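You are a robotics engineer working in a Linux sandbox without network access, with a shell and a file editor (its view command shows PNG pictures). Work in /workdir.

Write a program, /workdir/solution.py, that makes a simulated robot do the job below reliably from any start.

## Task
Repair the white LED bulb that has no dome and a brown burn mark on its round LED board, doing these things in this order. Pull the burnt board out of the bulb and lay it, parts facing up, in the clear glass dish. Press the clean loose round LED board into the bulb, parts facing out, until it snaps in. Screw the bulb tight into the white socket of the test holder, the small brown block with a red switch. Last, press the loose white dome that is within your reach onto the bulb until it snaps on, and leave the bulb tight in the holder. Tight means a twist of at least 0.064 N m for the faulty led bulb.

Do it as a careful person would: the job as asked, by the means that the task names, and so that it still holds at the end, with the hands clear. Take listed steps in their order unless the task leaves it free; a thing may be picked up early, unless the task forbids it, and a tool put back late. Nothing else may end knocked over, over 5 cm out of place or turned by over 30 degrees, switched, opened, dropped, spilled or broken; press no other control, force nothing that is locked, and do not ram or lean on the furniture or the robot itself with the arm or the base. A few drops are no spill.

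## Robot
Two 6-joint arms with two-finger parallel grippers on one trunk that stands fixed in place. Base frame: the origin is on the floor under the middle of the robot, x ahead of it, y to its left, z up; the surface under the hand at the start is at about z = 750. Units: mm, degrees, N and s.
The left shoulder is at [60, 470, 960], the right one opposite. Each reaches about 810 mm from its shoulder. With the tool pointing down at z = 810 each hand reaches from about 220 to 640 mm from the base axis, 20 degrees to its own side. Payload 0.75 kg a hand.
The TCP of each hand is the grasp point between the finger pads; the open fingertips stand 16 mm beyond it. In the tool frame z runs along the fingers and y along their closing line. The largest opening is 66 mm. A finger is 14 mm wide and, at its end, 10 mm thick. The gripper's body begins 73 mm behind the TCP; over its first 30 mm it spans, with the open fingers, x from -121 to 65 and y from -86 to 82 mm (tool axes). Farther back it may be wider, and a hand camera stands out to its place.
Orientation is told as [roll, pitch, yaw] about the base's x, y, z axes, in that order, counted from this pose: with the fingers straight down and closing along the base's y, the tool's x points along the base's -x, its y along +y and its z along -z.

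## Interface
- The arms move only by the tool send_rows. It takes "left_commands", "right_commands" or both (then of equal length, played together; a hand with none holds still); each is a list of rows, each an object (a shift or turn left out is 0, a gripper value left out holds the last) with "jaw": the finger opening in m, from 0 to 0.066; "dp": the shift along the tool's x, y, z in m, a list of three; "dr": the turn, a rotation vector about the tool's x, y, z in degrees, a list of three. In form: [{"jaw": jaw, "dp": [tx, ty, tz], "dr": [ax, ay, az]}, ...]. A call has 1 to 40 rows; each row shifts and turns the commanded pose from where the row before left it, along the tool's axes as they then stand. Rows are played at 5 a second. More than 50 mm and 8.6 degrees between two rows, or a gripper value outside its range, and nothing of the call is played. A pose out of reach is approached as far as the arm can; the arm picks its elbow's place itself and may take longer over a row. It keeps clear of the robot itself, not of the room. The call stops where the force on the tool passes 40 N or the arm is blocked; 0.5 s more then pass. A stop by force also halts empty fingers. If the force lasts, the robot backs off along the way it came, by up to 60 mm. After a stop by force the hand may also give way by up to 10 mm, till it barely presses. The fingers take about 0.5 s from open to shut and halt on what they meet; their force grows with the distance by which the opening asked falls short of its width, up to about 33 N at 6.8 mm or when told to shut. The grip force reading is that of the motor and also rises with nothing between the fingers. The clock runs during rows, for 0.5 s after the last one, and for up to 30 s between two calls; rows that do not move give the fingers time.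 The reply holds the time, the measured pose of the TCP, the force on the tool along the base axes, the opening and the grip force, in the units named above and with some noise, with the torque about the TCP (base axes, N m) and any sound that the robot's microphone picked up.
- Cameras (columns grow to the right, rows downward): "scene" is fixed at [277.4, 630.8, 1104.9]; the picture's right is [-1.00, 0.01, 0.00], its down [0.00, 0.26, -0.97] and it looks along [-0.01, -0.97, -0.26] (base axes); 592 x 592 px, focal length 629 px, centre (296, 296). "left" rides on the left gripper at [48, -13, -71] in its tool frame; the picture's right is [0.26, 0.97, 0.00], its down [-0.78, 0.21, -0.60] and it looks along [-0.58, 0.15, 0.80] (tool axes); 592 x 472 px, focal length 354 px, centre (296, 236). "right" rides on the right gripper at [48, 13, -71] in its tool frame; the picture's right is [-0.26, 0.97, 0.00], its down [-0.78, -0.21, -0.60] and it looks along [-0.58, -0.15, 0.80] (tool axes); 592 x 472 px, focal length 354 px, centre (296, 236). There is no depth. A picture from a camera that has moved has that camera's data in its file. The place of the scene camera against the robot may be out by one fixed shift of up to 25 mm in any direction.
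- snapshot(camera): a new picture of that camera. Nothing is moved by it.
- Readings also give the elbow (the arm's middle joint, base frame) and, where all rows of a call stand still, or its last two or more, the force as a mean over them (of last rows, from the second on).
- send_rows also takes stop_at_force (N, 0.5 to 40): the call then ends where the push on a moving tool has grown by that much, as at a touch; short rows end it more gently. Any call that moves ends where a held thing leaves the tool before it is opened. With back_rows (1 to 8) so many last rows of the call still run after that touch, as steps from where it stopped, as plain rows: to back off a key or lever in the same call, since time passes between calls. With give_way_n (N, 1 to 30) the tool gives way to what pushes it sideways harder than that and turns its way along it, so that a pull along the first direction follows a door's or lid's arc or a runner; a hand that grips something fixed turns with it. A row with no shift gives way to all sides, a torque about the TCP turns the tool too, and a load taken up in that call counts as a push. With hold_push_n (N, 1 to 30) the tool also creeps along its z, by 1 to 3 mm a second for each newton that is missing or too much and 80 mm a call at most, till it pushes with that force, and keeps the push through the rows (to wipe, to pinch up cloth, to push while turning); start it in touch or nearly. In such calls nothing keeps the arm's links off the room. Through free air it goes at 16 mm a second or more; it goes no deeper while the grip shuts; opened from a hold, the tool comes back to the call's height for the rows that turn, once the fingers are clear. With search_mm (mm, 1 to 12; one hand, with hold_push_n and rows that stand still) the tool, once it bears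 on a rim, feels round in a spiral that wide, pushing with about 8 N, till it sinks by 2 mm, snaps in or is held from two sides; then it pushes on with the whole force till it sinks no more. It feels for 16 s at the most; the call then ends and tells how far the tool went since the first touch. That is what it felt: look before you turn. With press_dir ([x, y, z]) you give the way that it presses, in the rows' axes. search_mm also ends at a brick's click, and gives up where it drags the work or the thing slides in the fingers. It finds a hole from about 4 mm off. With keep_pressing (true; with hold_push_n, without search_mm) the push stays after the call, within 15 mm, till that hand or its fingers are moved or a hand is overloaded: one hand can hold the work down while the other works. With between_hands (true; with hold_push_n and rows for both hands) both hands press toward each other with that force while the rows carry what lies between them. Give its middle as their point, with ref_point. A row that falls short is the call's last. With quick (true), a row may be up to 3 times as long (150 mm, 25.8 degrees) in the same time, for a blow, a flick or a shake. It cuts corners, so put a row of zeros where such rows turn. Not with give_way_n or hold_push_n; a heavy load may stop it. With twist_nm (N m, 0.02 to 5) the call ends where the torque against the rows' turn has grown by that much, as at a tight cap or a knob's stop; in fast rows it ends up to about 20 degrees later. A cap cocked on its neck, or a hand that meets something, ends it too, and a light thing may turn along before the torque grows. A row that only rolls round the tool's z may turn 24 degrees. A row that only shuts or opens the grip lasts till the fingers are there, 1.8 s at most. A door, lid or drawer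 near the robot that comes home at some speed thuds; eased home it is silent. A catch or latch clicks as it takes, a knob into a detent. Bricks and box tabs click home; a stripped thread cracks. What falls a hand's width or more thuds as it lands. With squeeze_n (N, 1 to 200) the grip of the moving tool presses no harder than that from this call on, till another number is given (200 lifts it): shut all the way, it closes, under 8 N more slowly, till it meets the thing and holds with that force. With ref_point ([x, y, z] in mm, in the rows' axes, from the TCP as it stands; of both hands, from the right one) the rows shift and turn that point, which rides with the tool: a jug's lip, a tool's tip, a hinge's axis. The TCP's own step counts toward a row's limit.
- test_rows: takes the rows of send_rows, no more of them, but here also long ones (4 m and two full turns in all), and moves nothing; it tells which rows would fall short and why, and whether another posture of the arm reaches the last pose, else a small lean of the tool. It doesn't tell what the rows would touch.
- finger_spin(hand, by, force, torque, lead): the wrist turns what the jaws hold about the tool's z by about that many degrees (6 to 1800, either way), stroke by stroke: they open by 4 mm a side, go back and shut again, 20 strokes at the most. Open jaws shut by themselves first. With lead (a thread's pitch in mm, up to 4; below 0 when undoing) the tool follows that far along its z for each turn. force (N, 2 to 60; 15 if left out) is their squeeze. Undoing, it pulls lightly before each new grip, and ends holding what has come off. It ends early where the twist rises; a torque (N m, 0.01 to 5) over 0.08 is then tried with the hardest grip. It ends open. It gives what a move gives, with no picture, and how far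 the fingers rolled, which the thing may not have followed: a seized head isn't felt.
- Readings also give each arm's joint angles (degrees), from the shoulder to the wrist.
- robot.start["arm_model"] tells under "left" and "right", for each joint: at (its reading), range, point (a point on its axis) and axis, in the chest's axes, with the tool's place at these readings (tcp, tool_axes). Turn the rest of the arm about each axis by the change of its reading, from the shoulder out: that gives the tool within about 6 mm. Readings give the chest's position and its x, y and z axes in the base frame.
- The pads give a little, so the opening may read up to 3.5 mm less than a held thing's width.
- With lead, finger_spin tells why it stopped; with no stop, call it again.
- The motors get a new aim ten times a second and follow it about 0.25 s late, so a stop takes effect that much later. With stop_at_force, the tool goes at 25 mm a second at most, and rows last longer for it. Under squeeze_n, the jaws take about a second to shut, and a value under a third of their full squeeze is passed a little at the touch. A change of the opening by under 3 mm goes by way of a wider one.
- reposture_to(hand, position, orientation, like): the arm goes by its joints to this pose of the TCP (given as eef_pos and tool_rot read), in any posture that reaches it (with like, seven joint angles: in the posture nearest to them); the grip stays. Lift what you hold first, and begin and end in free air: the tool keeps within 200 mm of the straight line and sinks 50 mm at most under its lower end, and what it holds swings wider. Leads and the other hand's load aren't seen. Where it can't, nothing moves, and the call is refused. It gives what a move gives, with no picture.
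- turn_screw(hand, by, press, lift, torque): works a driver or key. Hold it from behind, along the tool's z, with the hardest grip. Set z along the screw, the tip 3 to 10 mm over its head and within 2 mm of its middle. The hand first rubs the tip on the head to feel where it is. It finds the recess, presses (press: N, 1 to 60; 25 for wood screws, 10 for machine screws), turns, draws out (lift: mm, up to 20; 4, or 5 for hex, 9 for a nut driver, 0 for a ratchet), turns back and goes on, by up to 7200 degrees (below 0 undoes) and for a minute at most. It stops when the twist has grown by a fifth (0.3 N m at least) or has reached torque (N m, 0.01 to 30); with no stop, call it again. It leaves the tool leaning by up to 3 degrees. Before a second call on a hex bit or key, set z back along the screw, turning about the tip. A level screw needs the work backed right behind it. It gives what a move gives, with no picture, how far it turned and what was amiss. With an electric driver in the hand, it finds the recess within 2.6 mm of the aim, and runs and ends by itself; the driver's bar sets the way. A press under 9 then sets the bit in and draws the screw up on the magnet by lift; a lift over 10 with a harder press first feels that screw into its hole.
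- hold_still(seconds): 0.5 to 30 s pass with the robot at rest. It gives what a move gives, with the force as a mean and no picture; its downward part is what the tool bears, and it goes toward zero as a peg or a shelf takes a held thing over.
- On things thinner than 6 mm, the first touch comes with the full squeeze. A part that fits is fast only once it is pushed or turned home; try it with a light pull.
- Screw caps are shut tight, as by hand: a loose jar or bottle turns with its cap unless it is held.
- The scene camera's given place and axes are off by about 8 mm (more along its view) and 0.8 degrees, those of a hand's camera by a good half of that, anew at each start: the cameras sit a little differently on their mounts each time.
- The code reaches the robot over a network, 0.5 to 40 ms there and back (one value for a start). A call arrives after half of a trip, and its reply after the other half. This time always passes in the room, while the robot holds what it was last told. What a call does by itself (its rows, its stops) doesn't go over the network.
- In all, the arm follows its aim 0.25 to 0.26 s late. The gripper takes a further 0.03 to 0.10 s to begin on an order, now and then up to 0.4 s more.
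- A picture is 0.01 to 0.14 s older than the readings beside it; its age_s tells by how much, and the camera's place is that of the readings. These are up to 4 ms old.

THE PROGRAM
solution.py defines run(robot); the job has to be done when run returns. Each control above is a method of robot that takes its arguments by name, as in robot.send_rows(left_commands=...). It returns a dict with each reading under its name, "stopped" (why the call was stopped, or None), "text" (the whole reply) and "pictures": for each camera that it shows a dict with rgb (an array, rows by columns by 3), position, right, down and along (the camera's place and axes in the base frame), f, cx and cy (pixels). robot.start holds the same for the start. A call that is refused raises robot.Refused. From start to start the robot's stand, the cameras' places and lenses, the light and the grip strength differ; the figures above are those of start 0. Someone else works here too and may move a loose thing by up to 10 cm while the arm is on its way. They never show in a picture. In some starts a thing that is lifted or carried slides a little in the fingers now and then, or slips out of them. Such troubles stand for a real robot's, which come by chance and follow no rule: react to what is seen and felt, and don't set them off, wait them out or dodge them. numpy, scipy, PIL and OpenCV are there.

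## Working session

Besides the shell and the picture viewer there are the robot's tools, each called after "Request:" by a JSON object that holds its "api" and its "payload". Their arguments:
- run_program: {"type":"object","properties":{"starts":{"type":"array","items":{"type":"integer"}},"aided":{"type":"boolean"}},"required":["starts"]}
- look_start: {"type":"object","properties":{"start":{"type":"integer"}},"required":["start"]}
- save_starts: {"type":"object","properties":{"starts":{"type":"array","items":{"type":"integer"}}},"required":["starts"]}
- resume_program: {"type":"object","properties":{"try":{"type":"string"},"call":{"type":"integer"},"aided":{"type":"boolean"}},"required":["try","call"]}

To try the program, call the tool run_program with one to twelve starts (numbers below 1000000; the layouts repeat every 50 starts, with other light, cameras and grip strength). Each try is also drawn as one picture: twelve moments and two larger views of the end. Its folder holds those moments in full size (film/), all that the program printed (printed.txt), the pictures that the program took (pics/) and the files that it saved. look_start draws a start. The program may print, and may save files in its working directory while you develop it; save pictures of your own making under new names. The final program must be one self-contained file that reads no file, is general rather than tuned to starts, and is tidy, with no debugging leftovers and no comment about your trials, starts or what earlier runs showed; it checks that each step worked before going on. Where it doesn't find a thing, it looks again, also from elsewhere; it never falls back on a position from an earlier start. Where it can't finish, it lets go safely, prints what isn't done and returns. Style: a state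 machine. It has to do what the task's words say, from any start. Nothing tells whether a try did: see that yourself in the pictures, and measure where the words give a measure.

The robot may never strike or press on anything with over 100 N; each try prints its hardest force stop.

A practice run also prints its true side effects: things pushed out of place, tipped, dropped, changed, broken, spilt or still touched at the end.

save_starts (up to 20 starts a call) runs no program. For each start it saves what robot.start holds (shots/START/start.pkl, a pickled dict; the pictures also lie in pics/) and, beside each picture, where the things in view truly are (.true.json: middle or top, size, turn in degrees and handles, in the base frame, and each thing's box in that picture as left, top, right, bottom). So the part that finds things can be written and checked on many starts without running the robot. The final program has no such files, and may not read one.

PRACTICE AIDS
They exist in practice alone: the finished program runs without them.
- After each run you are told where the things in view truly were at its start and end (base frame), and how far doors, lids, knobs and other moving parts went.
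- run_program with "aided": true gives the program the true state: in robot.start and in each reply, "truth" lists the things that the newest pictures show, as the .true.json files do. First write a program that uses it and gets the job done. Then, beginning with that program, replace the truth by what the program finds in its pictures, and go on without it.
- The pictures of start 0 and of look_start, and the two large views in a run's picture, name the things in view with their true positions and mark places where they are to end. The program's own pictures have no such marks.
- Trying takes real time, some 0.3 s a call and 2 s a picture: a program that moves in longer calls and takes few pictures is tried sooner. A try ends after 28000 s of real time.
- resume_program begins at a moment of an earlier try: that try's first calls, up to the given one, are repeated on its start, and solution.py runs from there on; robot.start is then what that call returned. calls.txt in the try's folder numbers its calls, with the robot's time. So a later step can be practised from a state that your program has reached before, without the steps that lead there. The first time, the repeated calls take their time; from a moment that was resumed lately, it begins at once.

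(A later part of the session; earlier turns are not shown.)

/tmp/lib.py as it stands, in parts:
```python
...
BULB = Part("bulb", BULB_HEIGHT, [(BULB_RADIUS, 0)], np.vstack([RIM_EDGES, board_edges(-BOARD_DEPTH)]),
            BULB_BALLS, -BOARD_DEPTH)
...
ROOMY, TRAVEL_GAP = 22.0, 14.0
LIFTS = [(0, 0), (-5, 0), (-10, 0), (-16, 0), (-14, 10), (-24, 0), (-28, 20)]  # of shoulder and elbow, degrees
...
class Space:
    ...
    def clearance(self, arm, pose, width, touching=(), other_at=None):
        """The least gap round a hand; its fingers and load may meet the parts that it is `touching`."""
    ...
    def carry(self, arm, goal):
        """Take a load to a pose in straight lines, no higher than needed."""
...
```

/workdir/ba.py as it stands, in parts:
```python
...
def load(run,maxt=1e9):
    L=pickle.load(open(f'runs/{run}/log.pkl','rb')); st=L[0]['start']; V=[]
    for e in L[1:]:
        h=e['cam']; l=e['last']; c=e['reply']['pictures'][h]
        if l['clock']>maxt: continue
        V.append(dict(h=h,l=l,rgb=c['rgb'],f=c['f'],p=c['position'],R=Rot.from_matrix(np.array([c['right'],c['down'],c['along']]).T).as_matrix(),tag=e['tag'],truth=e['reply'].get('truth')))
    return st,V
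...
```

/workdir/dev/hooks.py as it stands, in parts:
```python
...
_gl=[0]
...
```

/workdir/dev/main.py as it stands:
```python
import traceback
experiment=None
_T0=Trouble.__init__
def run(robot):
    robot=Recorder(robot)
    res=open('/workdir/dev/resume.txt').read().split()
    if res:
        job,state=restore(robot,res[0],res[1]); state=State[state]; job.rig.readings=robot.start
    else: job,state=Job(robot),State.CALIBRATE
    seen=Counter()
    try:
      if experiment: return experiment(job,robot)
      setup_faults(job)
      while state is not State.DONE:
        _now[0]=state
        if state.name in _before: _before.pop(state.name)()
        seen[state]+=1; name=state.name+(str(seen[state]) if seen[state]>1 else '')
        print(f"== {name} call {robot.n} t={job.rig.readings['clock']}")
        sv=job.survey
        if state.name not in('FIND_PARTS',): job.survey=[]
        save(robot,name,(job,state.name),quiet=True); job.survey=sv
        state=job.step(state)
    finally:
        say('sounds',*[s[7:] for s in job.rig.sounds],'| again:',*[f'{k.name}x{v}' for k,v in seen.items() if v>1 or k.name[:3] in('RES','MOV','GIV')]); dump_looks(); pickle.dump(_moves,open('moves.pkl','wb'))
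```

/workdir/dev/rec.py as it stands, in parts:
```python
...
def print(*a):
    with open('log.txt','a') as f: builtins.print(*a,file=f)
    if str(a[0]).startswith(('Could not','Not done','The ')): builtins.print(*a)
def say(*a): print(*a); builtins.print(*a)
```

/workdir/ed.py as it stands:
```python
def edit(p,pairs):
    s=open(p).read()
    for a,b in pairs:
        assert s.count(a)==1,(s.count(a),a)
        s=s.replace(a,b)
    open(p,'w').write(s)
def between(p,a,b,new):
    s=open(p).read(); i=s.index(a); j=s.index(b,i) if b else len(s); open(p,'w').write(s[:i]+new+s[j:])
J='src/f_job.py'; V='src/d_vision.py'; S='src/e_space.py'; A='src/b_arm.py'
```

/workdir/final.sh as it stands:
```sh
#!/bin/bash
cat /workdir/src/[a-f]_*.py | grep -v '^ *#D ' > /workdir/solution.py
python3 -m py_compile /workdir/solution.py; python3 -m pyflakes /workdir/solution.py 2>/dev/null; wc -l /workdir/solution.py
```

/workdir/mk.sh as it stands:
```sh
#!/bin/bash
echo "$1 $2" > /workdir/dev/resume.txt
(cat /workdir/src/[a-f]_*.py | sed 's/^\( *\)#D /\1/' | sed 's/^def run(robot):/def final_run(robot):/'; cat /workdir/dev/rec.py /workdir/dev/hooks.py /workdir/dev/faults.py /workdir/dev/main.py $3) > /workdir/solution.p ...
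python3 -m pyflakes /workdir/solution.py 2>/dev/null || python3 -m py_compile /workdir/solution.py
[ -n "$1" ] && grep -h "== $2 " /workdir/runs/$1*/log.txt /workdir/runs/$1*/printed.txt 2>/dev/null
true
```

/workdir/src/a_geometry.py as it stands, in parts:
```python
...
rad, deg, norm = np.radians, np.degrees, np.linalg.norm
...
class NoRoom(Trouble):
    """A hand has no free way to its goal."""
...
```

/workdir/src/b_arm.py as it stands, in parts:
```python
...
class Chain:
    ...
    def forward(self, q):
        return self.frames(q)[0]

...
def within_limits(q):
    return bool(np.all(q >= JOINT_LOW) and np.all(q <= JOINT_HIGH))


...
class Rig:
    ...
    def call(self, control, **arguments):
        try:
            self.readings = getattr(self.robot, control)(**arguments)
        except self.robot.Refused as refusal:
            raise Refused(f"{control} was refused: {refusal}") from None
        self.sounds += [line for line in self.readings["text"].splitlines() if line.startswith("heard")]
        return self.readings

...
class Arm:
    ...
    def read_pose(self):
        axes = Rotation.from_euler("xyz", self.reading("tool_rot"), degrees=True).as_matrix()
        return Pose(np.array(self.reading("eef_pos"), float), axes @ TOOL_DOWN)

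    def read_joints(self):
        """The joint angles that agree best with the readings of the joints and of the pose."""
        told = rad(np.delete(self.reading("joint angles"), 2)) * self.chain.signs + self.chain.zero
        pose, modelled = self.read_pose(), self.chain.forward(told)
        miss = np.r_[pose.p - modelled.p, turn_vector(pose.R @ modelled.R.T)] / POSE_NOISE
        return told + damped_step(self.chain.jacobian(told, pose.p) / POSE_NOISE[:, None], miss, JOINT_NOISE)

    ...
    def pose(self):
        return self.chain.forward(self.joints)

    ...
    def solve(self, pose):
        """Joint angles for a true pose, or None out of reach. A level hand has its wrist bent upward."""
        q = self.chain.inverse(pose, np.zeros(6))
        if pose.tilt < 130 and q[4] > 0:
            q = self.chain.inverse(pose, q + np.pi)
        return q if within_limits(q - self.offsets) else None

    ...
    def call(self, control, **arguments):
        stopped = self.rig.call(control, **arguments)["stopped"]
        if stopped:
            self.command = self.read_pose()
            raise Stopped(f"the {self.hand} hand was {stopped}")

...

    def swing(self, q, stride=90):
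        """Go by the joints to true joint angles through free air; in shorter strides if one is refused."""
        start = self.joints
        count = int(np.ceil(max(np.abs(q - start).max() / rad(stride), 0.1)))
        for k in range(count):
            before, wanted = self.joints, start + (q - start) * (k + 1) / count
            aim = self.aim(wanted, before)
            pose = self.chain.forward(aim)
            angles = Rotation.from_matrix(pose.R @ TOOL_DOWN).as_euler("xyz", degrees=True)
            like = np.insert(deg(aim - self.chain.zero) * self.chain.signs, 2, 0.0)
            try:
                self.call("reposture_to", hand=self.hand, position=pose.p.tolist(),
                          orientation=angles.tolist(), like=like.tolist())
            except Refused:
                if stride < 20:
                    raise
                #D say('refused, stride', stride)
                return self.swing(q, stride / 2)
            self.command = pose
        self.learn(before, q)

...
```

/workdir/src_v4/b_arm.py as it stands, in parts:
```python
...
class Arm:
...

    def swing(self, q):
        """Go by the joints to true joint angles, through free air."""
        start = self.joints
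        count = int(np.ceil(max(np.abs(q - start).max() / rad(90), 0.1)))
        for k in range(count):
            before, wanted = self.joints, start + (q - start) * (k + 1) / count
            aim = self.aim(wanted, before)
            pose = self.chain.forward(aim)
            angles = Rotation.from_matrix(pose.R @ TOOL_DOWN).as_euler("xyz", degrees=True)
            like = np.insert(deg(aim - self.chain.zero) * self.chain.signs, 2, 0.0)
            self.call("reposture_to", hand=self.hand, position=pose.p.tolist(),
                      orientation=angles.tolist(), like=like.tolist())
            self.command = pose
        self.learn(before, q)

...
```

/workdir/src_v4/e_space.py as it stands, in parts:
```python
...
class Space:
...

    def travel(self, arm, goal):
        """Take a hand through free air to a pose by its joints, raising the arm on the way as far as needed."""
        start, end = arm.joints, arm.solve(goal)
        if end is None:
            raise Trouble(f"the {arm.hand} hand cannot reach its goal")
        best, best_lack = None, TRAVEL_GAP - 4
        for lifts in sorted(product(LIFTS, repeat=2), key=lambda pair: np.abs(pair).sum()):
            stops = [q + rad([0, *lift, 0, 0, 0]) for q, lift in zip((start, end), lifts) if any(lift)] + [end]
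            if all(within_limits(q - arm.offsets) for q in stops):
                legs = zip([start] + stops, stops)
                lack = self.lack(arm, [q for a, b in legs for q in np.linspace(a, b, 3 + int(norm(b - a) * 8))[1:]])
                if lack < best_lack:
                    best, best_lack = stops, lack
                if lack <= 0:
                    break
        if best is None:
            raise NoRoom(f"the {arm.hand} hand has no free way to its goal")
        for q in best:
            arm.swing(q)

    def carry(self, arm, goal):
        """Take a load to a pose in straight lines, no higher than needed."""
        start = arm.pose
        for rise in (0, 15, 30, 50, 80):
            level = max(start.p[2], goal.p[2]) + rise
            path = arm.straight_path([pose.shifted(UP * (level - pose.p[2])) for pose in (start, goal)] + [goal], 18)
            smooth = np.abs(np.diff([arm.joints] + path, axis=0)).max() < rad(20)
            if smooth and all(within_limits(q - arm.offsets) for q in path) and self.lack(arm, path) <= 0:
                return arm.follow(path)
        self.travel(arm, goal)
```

```bash
cd /workdir && python3 - <<'E'
import pickle,numpy as np
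np.set_printoptions(precision=1,suppress=True,linewidth=200)
for m in pickle.load(open('/workdir/runs/068_start2008/moves.pkl','rb')):
    print(m[0],m[1],m[2],m[3],np.degrees(m[4]),np.degrees(m[5]),np.degrees(m[6]))
print()
for m in pickle.load(open('/workdir/runs/067_start2008/moves.pkl','rb')):
    if 87<=m[0]<=92: print(m[0],m[1],m[2],m[3],np.degrees(m[4]),np.degrees(m[5]),np.degrees(m[6]))
E
grep 'eef_pos\|elbow' runs/068_start2008/replies.txt | tail -4; ls runs/068_start2008/film
```

```text
71 left reposture_to 0 [-28.3  15.8  97.   46.    3.6 -30.4] [-35.1  51.8  80.6 101.3 -70.9 -46.3] [-28.3  15.8  97.   46.    3.6 -30.4]
72 left reposture_to 0 [-28.3  15.8  97.   46.    3.6 -30.4] [-31.7  33.8  88.8  73.6 -33.7 -38.4] [-31.4  34.   89.5  74.2 -33.2 -38.8]
73 left reposture_to 0 [-31.4  34.   89.5  74.2 -33.2 -38.8] [-35.1  51.8  80.6 101.3 -70.9 -46.3] [-31.4  34.   89.5  74.2 -33.2 -38.8]
74 left reposture_to 0 [-31.4  34.   89.5  74.2 -33.2 -38.8] [-33.3  42.9  85.1  87.7 -52.1 -42.6] [-33.2  43.1  86.   87.7 -51.4 -42.4]
75 left reposture_to 0 [-33.2  43.1  86.   87.7 -51.4 -42.4] [-35.1  51.8  80.6 101.3 -70.9 -46.3] [-33.2  43.1  86.   87.7 -51.4 -42.4]
76 left reposture_to 0 [-33.2  43.1  86.   87.7 -51.4 -42.4] [-34.1  47.4  83.3  94.5 -61.1 -44.4] [-33.9  47.7  84.2  94.4 -60.6 -43.8]
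77 left reposture_to 0 [-33.9  47.7  84.2  94.4 -60.6 -43.8] [-35.1  51.8  80.6 101.3 -70.9 -46.3] [-33.9  47.7  84.2  94.4 -60.6 -43.8]

88 left reposture_to 0 [-21.7 -11.2 113.3  -1.9  76.4 -22.3] [-21.7 -22.1 112.9  -1.9  76.6 -22.5] [-21.7 -21.2 113.2  -1.8  76.6 -22.4]
89 left reposture_to 0 [-21.7 -21.2 113.2  -1.8  76.6 -22.4] [-28.5  15.7  96.4  49.9   3.  -34.6] [-28.3  15.8  97.4  49.3   3.5 -34.3]
90 left reposture_to 0 [-28.3  15.8  97.4  49.3   3.5 -34.3] [-35.1  52.2  80.2 101.4 -70.7 -46.5] [-34.9  52.6  81.  101.3 -70.3 -46.2]
91 left reposture_to 0 [-34.9  52.6  81.  101.3 -70.3 -46.2] [-35.2  56.7  80.1 100.9 -71.  -46.1] [-35.   56.7  80.8 101.5 -70.6 -46.2]
92 left send_rows 3 [-35.   56.7  80.8 101.5 -70.6 -46.2] [-36.2  59.2  79.4  99.4 -69.7 -44.8] [-36.1  59.3  80.2  99.7 -69.6 -44.5]
left_eef_pos: [389.5, 39.3, 890.5]
left_elbow: [248.8, 344.9, 1167.2]
right_eef_pos: [334.0, -22.8, 881.3]
right_elbow: [191.9, -317.3, 1187.5]
00_0s.png
01_5s.png
02_11s.png
03_22s.png
04_28s.png
05_34s.png
06_40s.png
07_45s.png
08_51s.png
09_73s.png
10_79s.png
11_82s.png
```

View /workdir/runs/068_start2008/film.png

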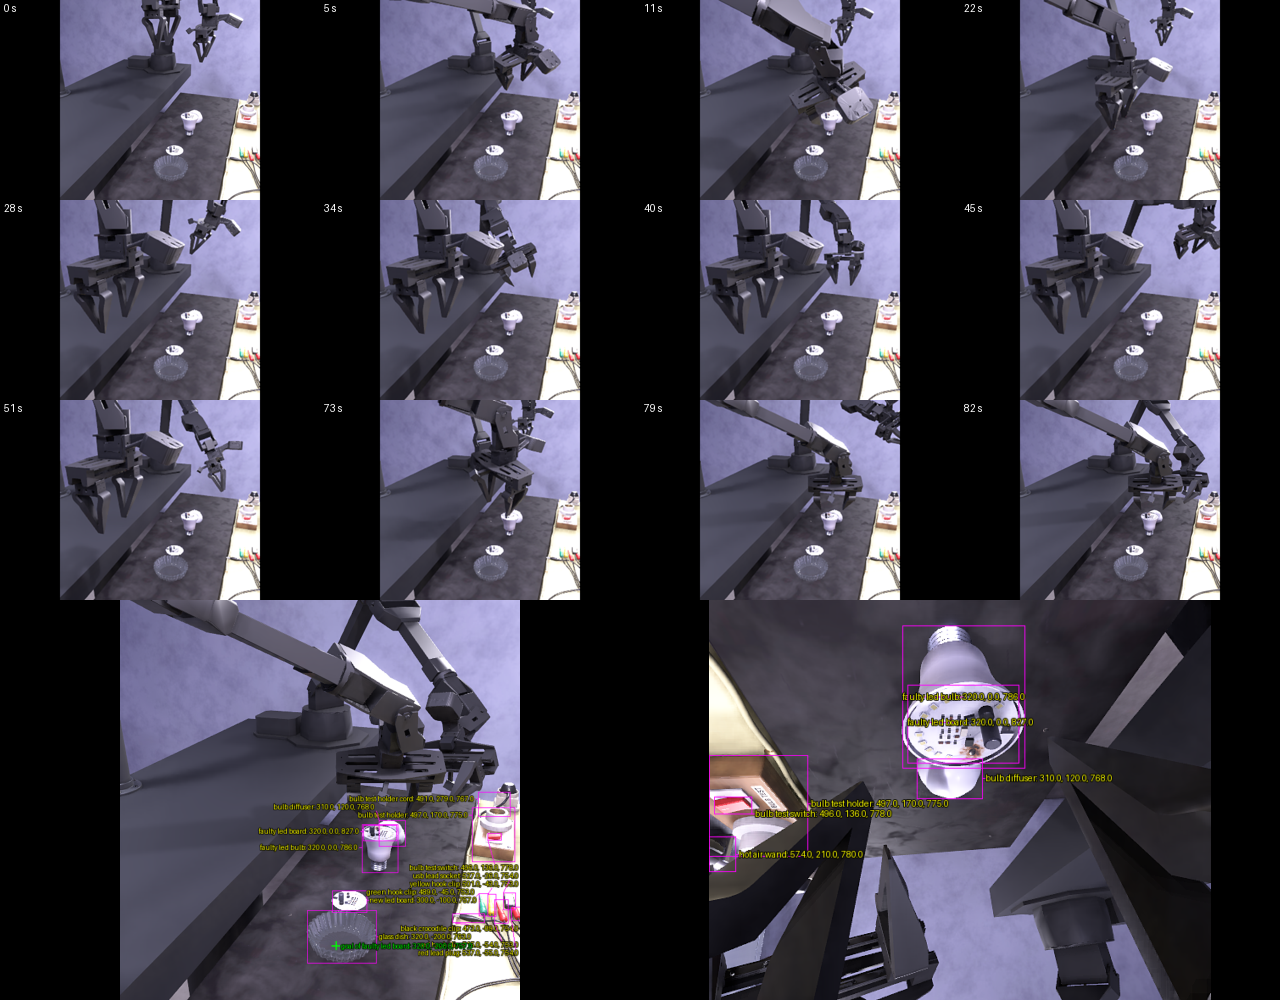

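```bash
cd /workdir && cat > /tmp/e.py <<'E'
from ed import *
edit(A,[
('''    def swing(self, q, stride=90):
        """Go by the joints to true joint angles through free air; in shorter strides if one is refused."""
        start = self.joints
        count = int(np.ceil(max(np.abs(q - start).max() / rad(stride), 0.1)))
''','''    def swing(self, q):
        """Go by the joints to true joint angles, through free air."""
        start = self.joints
        count = int(np.ceil(max(np.abs(q - start).max() / rad(90), 0.1)))
'''),
('''            try:
                self.call("reposture_to", hand=self.hand, position=pose.p.tolist(),
                          orientation=angles.tolist(), like=like.tolist())
            except Refused:
                if stride < 20:
                    raise
                #D say('refused, stride', stride)
                return self.swing(q, stride / 2)
''','''            self.call("reposture_to", hand=self.hand, position=pose.p.tolist(),
                      orientation=angles.tolist(), like=like.tolist())
'''),
])
between(S,'    def travel(self','    def carry(self','''    def route(self, arm, end, barred):
        """Joint angles to stop at on the way to `end`, raising the arm as far as needed."""
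        start, best, best_lack = arm.joints, None, TRAVEL_GAP - 4
        for lifts in sorted(product(LIFTS, repeat=2), key=lambda pair: np.abs(pair).sum()):
            stops = [q + rad([0, *lift, 0, 0, 0]) for q, lift in zip((start, end), lifts) if any(lift)] + [end]
            if all(within_limits(q - arm.offsets) and all(norm(q - bar) > rad(2) for bar in barred) for q in stops):
                legs = zip([start] + stops, stops)
                lack = self.lack(arm, [q for a, b in legs for q in np.linspace(a, b, 3 + int(norm(b - a) * 8))[1:]])
                if lack < best_lack:
                    best, best_lack = stops, lack
                if lack <= 0:
                    break
        if best is None:
            raise NoRoom(f"the {arm.hand} hand has no free way to its goal")
        #D print('  route', arm.hand, [deg(q - end)[1:3].round() for q in best], round(best_lack, 1))
        return best

    def travel(self, arm, goal):
        """Take a hand through free air to a pose by its joints; by another route if the robot refuses a stop."""
        end, barred = arm.solve(goal), []
        while end is not None and len(barred) < len(LIFTS):
            try:
                for stop in self.route(arm, end, barred):
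                    arm.swing(stop)
                return
            except Refused:
                #D say('refused', deg(stop))
                barred.append(stop)
        raise NoRoom(f"the {arm.hand} hand cannot reach its goal")

''')
E
python3 /tmp/e.py; cat > dev/x1.py <<'E'
def experiment(job, robot):
    left = job.left
    for a in (job.left,job.right): a.command=a.read_pose()
    job.places[BULB]=job.places[BULB]
    end=rad([-35.2,56.3,80.6,101.3,-70.9,-46.3])
    left.aim=lambda q,b: q-left.offsets
    for d in (0,-5,-10):
        job.space.clearance(left,left.chain.forward(end+left.offsets+rad([0,d,0,0,0,0])),66); say(d,np.array(_gl[0]))
    job.space.travel(left,left.chain.forward(end+left.offsets)); say(deg(left.read_joints()))
E
./mk.sh 067_start2008 HOLD_BULB dev/x1.py
```

```text
== HOLD_BULB call 70 t=72.1
```

Request:
{"api": "resume_program", "payload": {"try": "067_start2008", "call": 76}}

```text
start 2008: the program ran to its end; ended at 82 s after 3 calls; force stops 0; side effects: none; picture: runs/069_start2008/film.png
truly, at the start (base frame, mm): faulty led bulb middle [320.0, 0.0, 786.0], turned -90.0 degrees; faulty led board middle [320.0, 0.0, 827.0], turned -90.0 degrees; glass dish middle [320.0, -200.0, 763.0], turned -90.0 degrees; bulb test holder middle [497.0, 170.0, 775.0], turned -90.0 degrees; bulb diffuser middle [310.0, 120.0, 768.0], turned -90.0 degrees; bulb test switch middle [496.0, 136.0, 778.0], turned to -12.0 degrees (shut -12.0, open 12.0); bulb test holder cord middle [491.0, 279.0, 767.0]; hot air wand middle [574.0, 210.0, 780.0], turned 90.0 degrees; new led board middle [300.0, -100.0, 757.0], turned -90.0 degrees; green hook clip middle [489.0, -45.0, 753.0], turned 99.0 degrees; usb lead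 socket middle [527.0, -26.0, 754.0], turned 95.0 degrees; bulb test holder plug middle [515.0, 352.0, 781.0], turned 0.0 degrees; yellow hook clip middle [501.0, -43.0, 753.0], turned 96.0 degrees; black crocodile clip middle [473.0, -89.0, 754.0], turned 176.0 degrees; red hook clip middle [515.0, -54.0, 753.0], turned 103.0 degrees; red lead plug middle [537.0, -55.0, 754.0], turned 104.0 degrees
truly, at the end (base frame, mm): faulty led bulb middle [320.0, 0.0, 786.0], turned -90.0 degrees; faulty led board middle [320.0, 0.0, 827.0], turned -90.0 degrees; glass dish middle [320.0, -200.0, 763.0], turned -90.0 degrees; bulb test holder middle [497.0, 170.0, 775.0], turned -90.0 degrees; bulb diffuser middle [310.0, 120.0, 768.0], turned -90.0 degrees; new led board middle [300.0, -100.0, 757.0], turned -90.0 degrees; bulb test switch middle [496.0, 136.0, 778.0], turned to -12.0 degrees (shut -12.0, open 12.0); green hook clip middle [489.0, -45.0, 753.0], turned 99.0 degrees; yellow hook clip middle [501.0, -43.0, 753.0], turned 96.0 degrees; black crocodile clip middle [473.0, -89.0, 754.0], turned 176.0 degrees; usb lead socket middle [527.0, -26.0, 754.0], turned 95.0 degrees; red hook clip middle [515.0, -54.0, 753.0], turned 103.0 degrees; red lead plug middle [537.0, -55.0, 754.0], turned 104.0 degrees; hot air wand middle [574.0, 210.0, 780.0], turned 90.0 degrees; bulb test holder cord middle [491.0, 279.0, 767.0]; green hook clip lead middle [571.0, -200.0, 752.0]
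truly, parts that move: bulb test switch turns from -12 (shut) to 12 (open) degrees: -12 at the start, -12 to -12 on the way, -12 at the end
0 [ 59.  112.   51.3  39.7  65.9 117.2  51.4  71.6  16.9  36.5 123.3 179.4]
-5 [ 99.4 122.3  37.5  15.5 105.2 115.2  77.5  99.4  31.   75.1 151.  194.5]
-10 [140.6 139.8  35.9   8.  145.2 116.  110.7 123.4  62.4 113.6 180.9 218.9]
refused [-35.7  51.5  80.1 103.  -69.1 -46.1]
[-35.   56.5  81.3 101.3 -70.4 -45.9]
sounds | again:
```

```bash
cd /workdir && cat runs/069*/log.txt
```

```text
0 [ 59.  112.   51.3  39.7  65.9 117.2  51.4  71.6  16.9  36.5 123.3 179.4]
-5 [ 99.4 122.3  37.5  15.5 105.2 115.2  77.5  99.4  31.   75.1 151.  194.5]
-10 [140.6 139.8  35.9   8.  145.2 116.  110.7 123.4  62.4 113.6 180.9 218.9]
  route left [array([-5.,  0.]), array([0., 0.])] -0.2
refused [-35.7  51.5  80.1 103.  -69.1 -46.1]
  route left [array([-46.,  16.]), array([0., 0.])] -0.5
[-35.   56.5  81.3 101.3 -70.4 -45.9]
sounds | again:
```

```bash
cd /workdir && ./final.sh && wc -l solution.py && grep -n "#D" solution.py | head; awk 'length>120{print FILENAME": "FNR": "length}' solution.py; python -m pyflakes solution.py 2>&1 | head; sed -n 1,330p solution.py
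```

```text
1780 /workdir/solution.py
1780 solution.py
solution.py: 834: 122
solution.py: 1211: 124
solution.py: 1348: 122
solution.py: 1480: 125
python3.13: No module named pyflakes
from collections import Counter
from contextlib import suppress
from dataclasses import dataclass, field
from enum import Enum
from itertools import product

import cv2
import numpy as np
from scipy import ndimage
from scipy.spatial.transform import Rotation

# ---------------------------------------------------------------------------
# Geometry (mm; radians unless a name or a call says degrees)
# ---------------------------------------------------------------------------
EX, EY, UP = np.eye(3)
TOOL_DOWN = np.diag([-1.0, 1.0, -1.0])
rad, deg, norm = np.radians, np.degrees, np.linalg.norm


class Trouble(Exception):
    """A step did not work; the state machine decides how to go on."""


class Stopped(Trouble):
    """The robot ended a move early."""


class Refused(Trouble):
    """The robot would not begin a move."""


class NoRoom(Trouble):
    """A hand has no free way to its goal."""


def turn(vector):
    return cv2.Rodrigues(np.asarray(vector, float))[0]


def turn_vector(matrix):
    return Rotation.from_matrix(matrix).as_rotvec()


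def skew(v):
    return np.cross(np.eye(3), np.asarray(v)[..., None, :])


def unit(v):
    return v / norm(v, axis=-1, keepdims=True)


def wrap(angle):
    return (angle + np.pi) % (2 * np.pi) - np.pi


def heading(angle):
    return np.stack([np.cos(angle), np.sin(angle), np.zeros_like(angle)], -1)


def circle(count):
    return heading(np.arange(count) * 2 * np.pi / count)


def bearing(v):
    return np.arctan2(v[1], v[0])


def tool_axes(camera_side, lean=0.0):
    """Fingers down, the hand's camera toward a bearing, the wrist leaning to that side (degrees)."""
    return turn(UP * rad(camera_side + 180)) @ turn(-EY * rad(lean)) @ TOOL_DOWN


@dataclass
class Pose:
    p: np.ndarray
    R: np.ndarray = field(default_factory=lambda: np.eye(3))

    def __matmul__(self, other):
        return Pose(self.p + self.R @ other.p, self.R @ other.R)

    def inverse(self):
        return Pose(-self.R.T @ self.p, self.R.T)

    def place(self, points):
        return np.asarray(points, float) @ self.R.T + self.p

    def shifted(self, shift):
        return Pose(self.p + shift, self.R)

    def spun(self, degrees):
        """Turned about its own z."""
        return Pose(self.p, self.R @ turn(UP * rad(degrees)))

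    def toward(self, other, part):
        swing = turn_vector(other.R @ self.R.T)
        return Pose(self.p + part * (other.p - self.p), turn(part * swing) @ self.R)

    def gap(self, other):
        """Distance in mm and angle in degrees to another pose."""
        return norm(other.p - self.p), deg(norm(turn_vector(other.R @ self.R.T)))

    @property
    def tilt(self):
        return deg(np.arccos(np.clip(self.R[2, 2], -1, 1)))

    @property
    def yaw(self):
        return deg(bearing(self.R[:, 0]))


# ---------------------------------------------------------------------------
# Arms
# ---------------------------------------------------------------------------
JAW_OPEN = 66.0
FINGERTIP = np.array([3.45, 0.0, 16.0])
JOINT_LOW = rad([-170, -85, 8, -170, -100, -170])
JOINT_HIGH = rad([170, 79, 160, 170, 123, 170])
# A joint sags and sticks within a band round its aim; the second rows are added at full reach.
SAG = rad([[0, -0.2, -0.4, 0, 0, 0], [0, -1.45, 0, 0, 0, 0]])
STICKING = rad([[0.11, 0.45, 0.33, 0.18, 0.22, 0.18], [0, 0.7, 0, 0, 0, 0]])
LEAST_STEP = rad([0.03, 0.05, 0.08, 0.08, 0.08, 0.2])
POSE_NOISE, JOINT_NOISE = np.r_[[0.08] * 3, rad([0.04] * 3)], rad(0.035)
ROW_MM, ROW_DEG, ROWS_PER_CALL = 48.0, 8.2, 40
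FIRM_PUSH = 25.0  # N, more than the joints' friction accounts for


class Chain:
    """Kinematics of one arm: waist, shoulder, elbow and a roll-pitch-roll wrist."""

    def __init__(self, start, hand):
        model = start["arm_model"][hand]
        points = np.array(model["point"])
        self.shoulder = points[1] + start["chest position"]
        self.upper = norm(points[3] - points[1])
        self.fore = norm(points[5] - points[3])
        self.hand = norm(model["tcp"] - points[5])
        self.mirror = np.sign(model["axis"][0][2])
        self.signs = np.where([1, 0, 0, 1, 0, 1], self.mirror, 1)
        crank = np.arctan2(norm((points[3] - points[1])[:2]), (points[3] - points[1])[2]) - rad(model["at"][1])
        self.zero = np.array([0, crank, -crank, 0, 0, 0])

    def frames(self, q):
        """The tool's pose, and a point and the direction of each joint's axis."""
        waist = turn(UP * q[0])
        elbow = self.shoulder + self.upper * waist @ [np.sin(q[1]), 0, np.cos(q[1])]
        fore = waist @ turn(EY * (q[1] + q[2]))
        wrist = elbow + self.fore * fore[:, 2]
        rolled = fore @ turn(UP * q[3])
        tool = rolled @ turn(EY * q[4]) @ turn(UP * q[5])
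        points = np.array([self.shoulder, self.shoulder, elbow, wrist, wrist, wrist])
        axes = np.array([UP, waist[:, 1], waist[:, 1], fore[:, 2], rolled[:, 1], tool[:, 2]])
        return Pose(wrist + self.hand * tool[:, 2], tool), points, axes

    def forward(self, q):
        return self.frames(q)[0]

    def outreach(self, q):
        """How far the wrist stands out from the shoulder, as a share of the most."""
        return (self.upper * np.sin(q[1]) + self.fore * np.sin(q[1] + q[2])) / (self.upper + self.fore)

    def jacobian(self, q, point):
        _, points, axes = self.frames(q)
        return np.vstack([np.cross(axes, point - points).T, axes.T])

    def inverse(self, pose, near):
        """Joint angles for a pose, with the wrist posture that is nearest to `near`."""
        reach = pose.p - self.hand * pose.R[:, 2] - self.shoulder
        cosine = (reach @ reach - self.upper ** 2 - self.fore ** 2) / (2 * self.upper * self.fore)
        elbow = np.arccos(np.clip(cosine, -1, 1))
        shoulder = np.arctan2(norm(reach[:2]), reach[2]) - np.arctan2(
            self.fore * np.sin(elbow), self.upper + self.fore * np.cos(elbow))
        waist = bearing(reach)
        rest = (turn(UP * waist) @ turn(EY * (shoulder + elbow))).T @ pose.R
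        roll, pitch = bearing(rest[:, 2]), np.arccos(np.clip(rest[2, 2], -1, 1))
        if abs(wrap(roll - near[3])) > np.pi / 2:
            roll, pitch = wrap(roll + np.pi), -pitch
        spin = bearing((turn(UP * roll) @ turn(EY * pitch)).T @ rest[:, 0])
        return np.array([waist, shoulder, elbow, roll, pitch, spin])


def damped_step(slope, miss, usual):
    """The least-squares step, held back where it would be larger than usual."""
    slope = slope * usual
    return usual * np.linalg.solve(slope.T @ slope + np.eye(slope.shape[1]), slope.T @ miss)


def within_limits(q):
    return bool(np.all(q >= JOINT_LOW) and np.all(q <= JOINT_HIGH))


@dataclass
class View:
    """A picture with the pose of its camera (x right, y down, z along)."""
    rgb: np.ndarray
    f: float
    centre: np.ndarray
    camera: Pose
    arm: "Arm" = None
    joints: np.ndarray = None
    width: float = JAW_OPEN
    cover: np.ndarray = None
    light: np.ndarray = None

    def project(self, points):
        local = (np.asarray(points, float) - self.camera.p) @ self.camera.R
        return self.centre - 0.5 + self.f * local[..., :2] / np.maximum(local[..., 2:], 1.0)

    def rays(self, pixels):
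        flat = (np.asarray(pixels, float) + 0.5 - self.centre) / self.f
        return unit(np.concatenate([flat, np.ones_like(flat[..., :1])], -1) @ self.camera.R.T)


def make_view(picture):
    axes = np.array([picture["right"], picture["down"], picture["along"]]).T
    camera = Pose(np.array(picture["position"], float), Rotation.from_matrix(axes).as_matrix())
    return View(np.asarray(picture["rgb"]), picture["f"], np.array([picture["cx"], picture["cy"]]), camera)


class Rig:
    """The robot, its latest readings and all that it has heard."""

    def __init__(self, robot):
        self.robot = robot
        self.readings = robot.start
        self.sounds = []

    def call(self, control, **arguments):
        try:
            self.readings = getattr(self.robot, control)(**arguments)
        except self.robot.Refused as refusal:
            raise Refused(f"{control} was refused: {refusal}") from None
        self.sounds += [line for line in self.readings["text"].splitlines() if line.startswith("heard")]
        return self.readings

    def heard(self, sound, since):
        return any(sound in line for line in self.sounds[since:])


class Arm:
    """One arm in calibrated coordinates: true joint angles are the readings plus `offsets`."""

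    def __init__(self, rig, hand):
        self.rig, self.hand = rig, hand
        self.chain = Chain(rig.robot.start, hand)
        self.offsets = np.zeros(6)
        self.bias = np.zeros(6)
        self.jaw = JAW_OPEN
        self.command = self.read_pose()
        camera = self.command.inverse() @ make_view(rig.robot.start["pictures"][hand]).camera
        self.mount = camera

    def reading(self, name):
        return self.rig.readings[f"{self.hand}_{name}"]

    def read_pose(self):
        axes = Rotation.from_euler("xyz", self.reading("tool_rot"), degrees=True).as_matrix()
        return Pose(np.array(self.reading("eef_pos"), float), axes @ TOOL_DOWN)

    def read_joints(self):
        """The joint angles that agree best with the readings of the joints and of the pose."""
        told = rad(np.delete(self.reading("joint angles"), 2)) * self.chain.signs + self.chain.zero
        pose, modelled = self.read_pose(), self.chain.forward(told)
        miss = np.r_[pose.p - modelled.p, turn_vector(pose.R @ modelled.R.T)] / POSE_NOISE
        return told + damped_step(self.chain.jacobian(told, pose.p) / POSE_NOISE[:, None], miss, JOINT_NOISE)

    @property
    def joints(self):
        return self.read_joints() + self.offsets

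    @property
    def pose(self):
        return self.chain.forward(self.joints)

    @property
    def width(self):
        return float(self.reading("width"))

    @property
    def twist(self):
        """The torque about the fingers' axis in N m, against a clockwise turn."""
        return -float(np.dot(self.reading("moment"), self.read_pose().R[:, 2]))

    def solve(self, pose):
        """Joint angles for a true pose, or None out of reach. A level hand has its wrist bent upward."""
        q = self.chain.inverse(pose, np.zeros(6))
        if pose.tilt < 130 and q[4] > 0:
            q = self.chain.inverse(pose, q + np.pi)
        return q if within_limits(q - self.offsets) else None

    def viewpoint(self, target, axes, distance, slope):
        """The tool's pose that shows a point at (right, down) slopes from the camera's axis."""
        sight = axes @ self.mount.R @ unit(np.r_[slope, 1.0])
        return Pose(target - distance * sight - axes @ self.mount.p, axes)

    def look(self):
        view = make_view(self.rig.robot.snapshot(camera=self.hand)["pictures"][self.hand])
        view.arm, view.joints, view.width = self, self.read_joints(), self.width
        view.camera = self.pose @ self.mount
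        return view

    def friction(self, q):
        """Each joint's sag and the half width of the band in which it sticks."""
        load = [1, self.chain.outreach(q)]
        return load @ SAG, load @ STICKING

    def aim(self, q, before):
        """The readings to ask for so as to get to true joint angles against sag and friction."""
        sag, band = self.friction(q)
        lead = band * np.clip((q - before) / LEAST_STEP, -1, 1)
        return np.clip(q - self.offsets + sag + self.bias + lead, JOINT_LOW - rad(3), JOINT_HIGH + rad(2))

    def learn(self, before, wanted):
        """A joint that slid lies at the edge of its band, any other within it."""
        sag, band = self.friction(self.joints)
        lag = wrap(self.chain.inverse(self.command, self.read_joints()) - self.read_joints()) - sag
        way = np.sign(wanted - before) * (np.abs(wanted - before) > LEAST_STEP)
        slid = (self.joints - before) * way > band / 6 + rad(0.03)
        self.bias = np.where(slid, lag - band * way, np.clip(self.bias, lag - band, lag + band))

    def send(self, poses, **options):
        """Play commanded poses, one row each."""
        for first in range(0, len(poses), ROWS_PER_CALL):
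            rows = []
            for pose in poses[first:first + ROWS_PER_CALL]:
                step = self.command.inverse() @ pose
                rows.append({"jaw": self.jaw / 1000, "dp": (step.p / 1000).round(7).tolist(),
                             "dr": deg(turn_vector(step.R)).round(5).tolist()})
                self.command = pose
            self.call("send_rows", **{f"{self.hand}_commands": rows}, **options)
```

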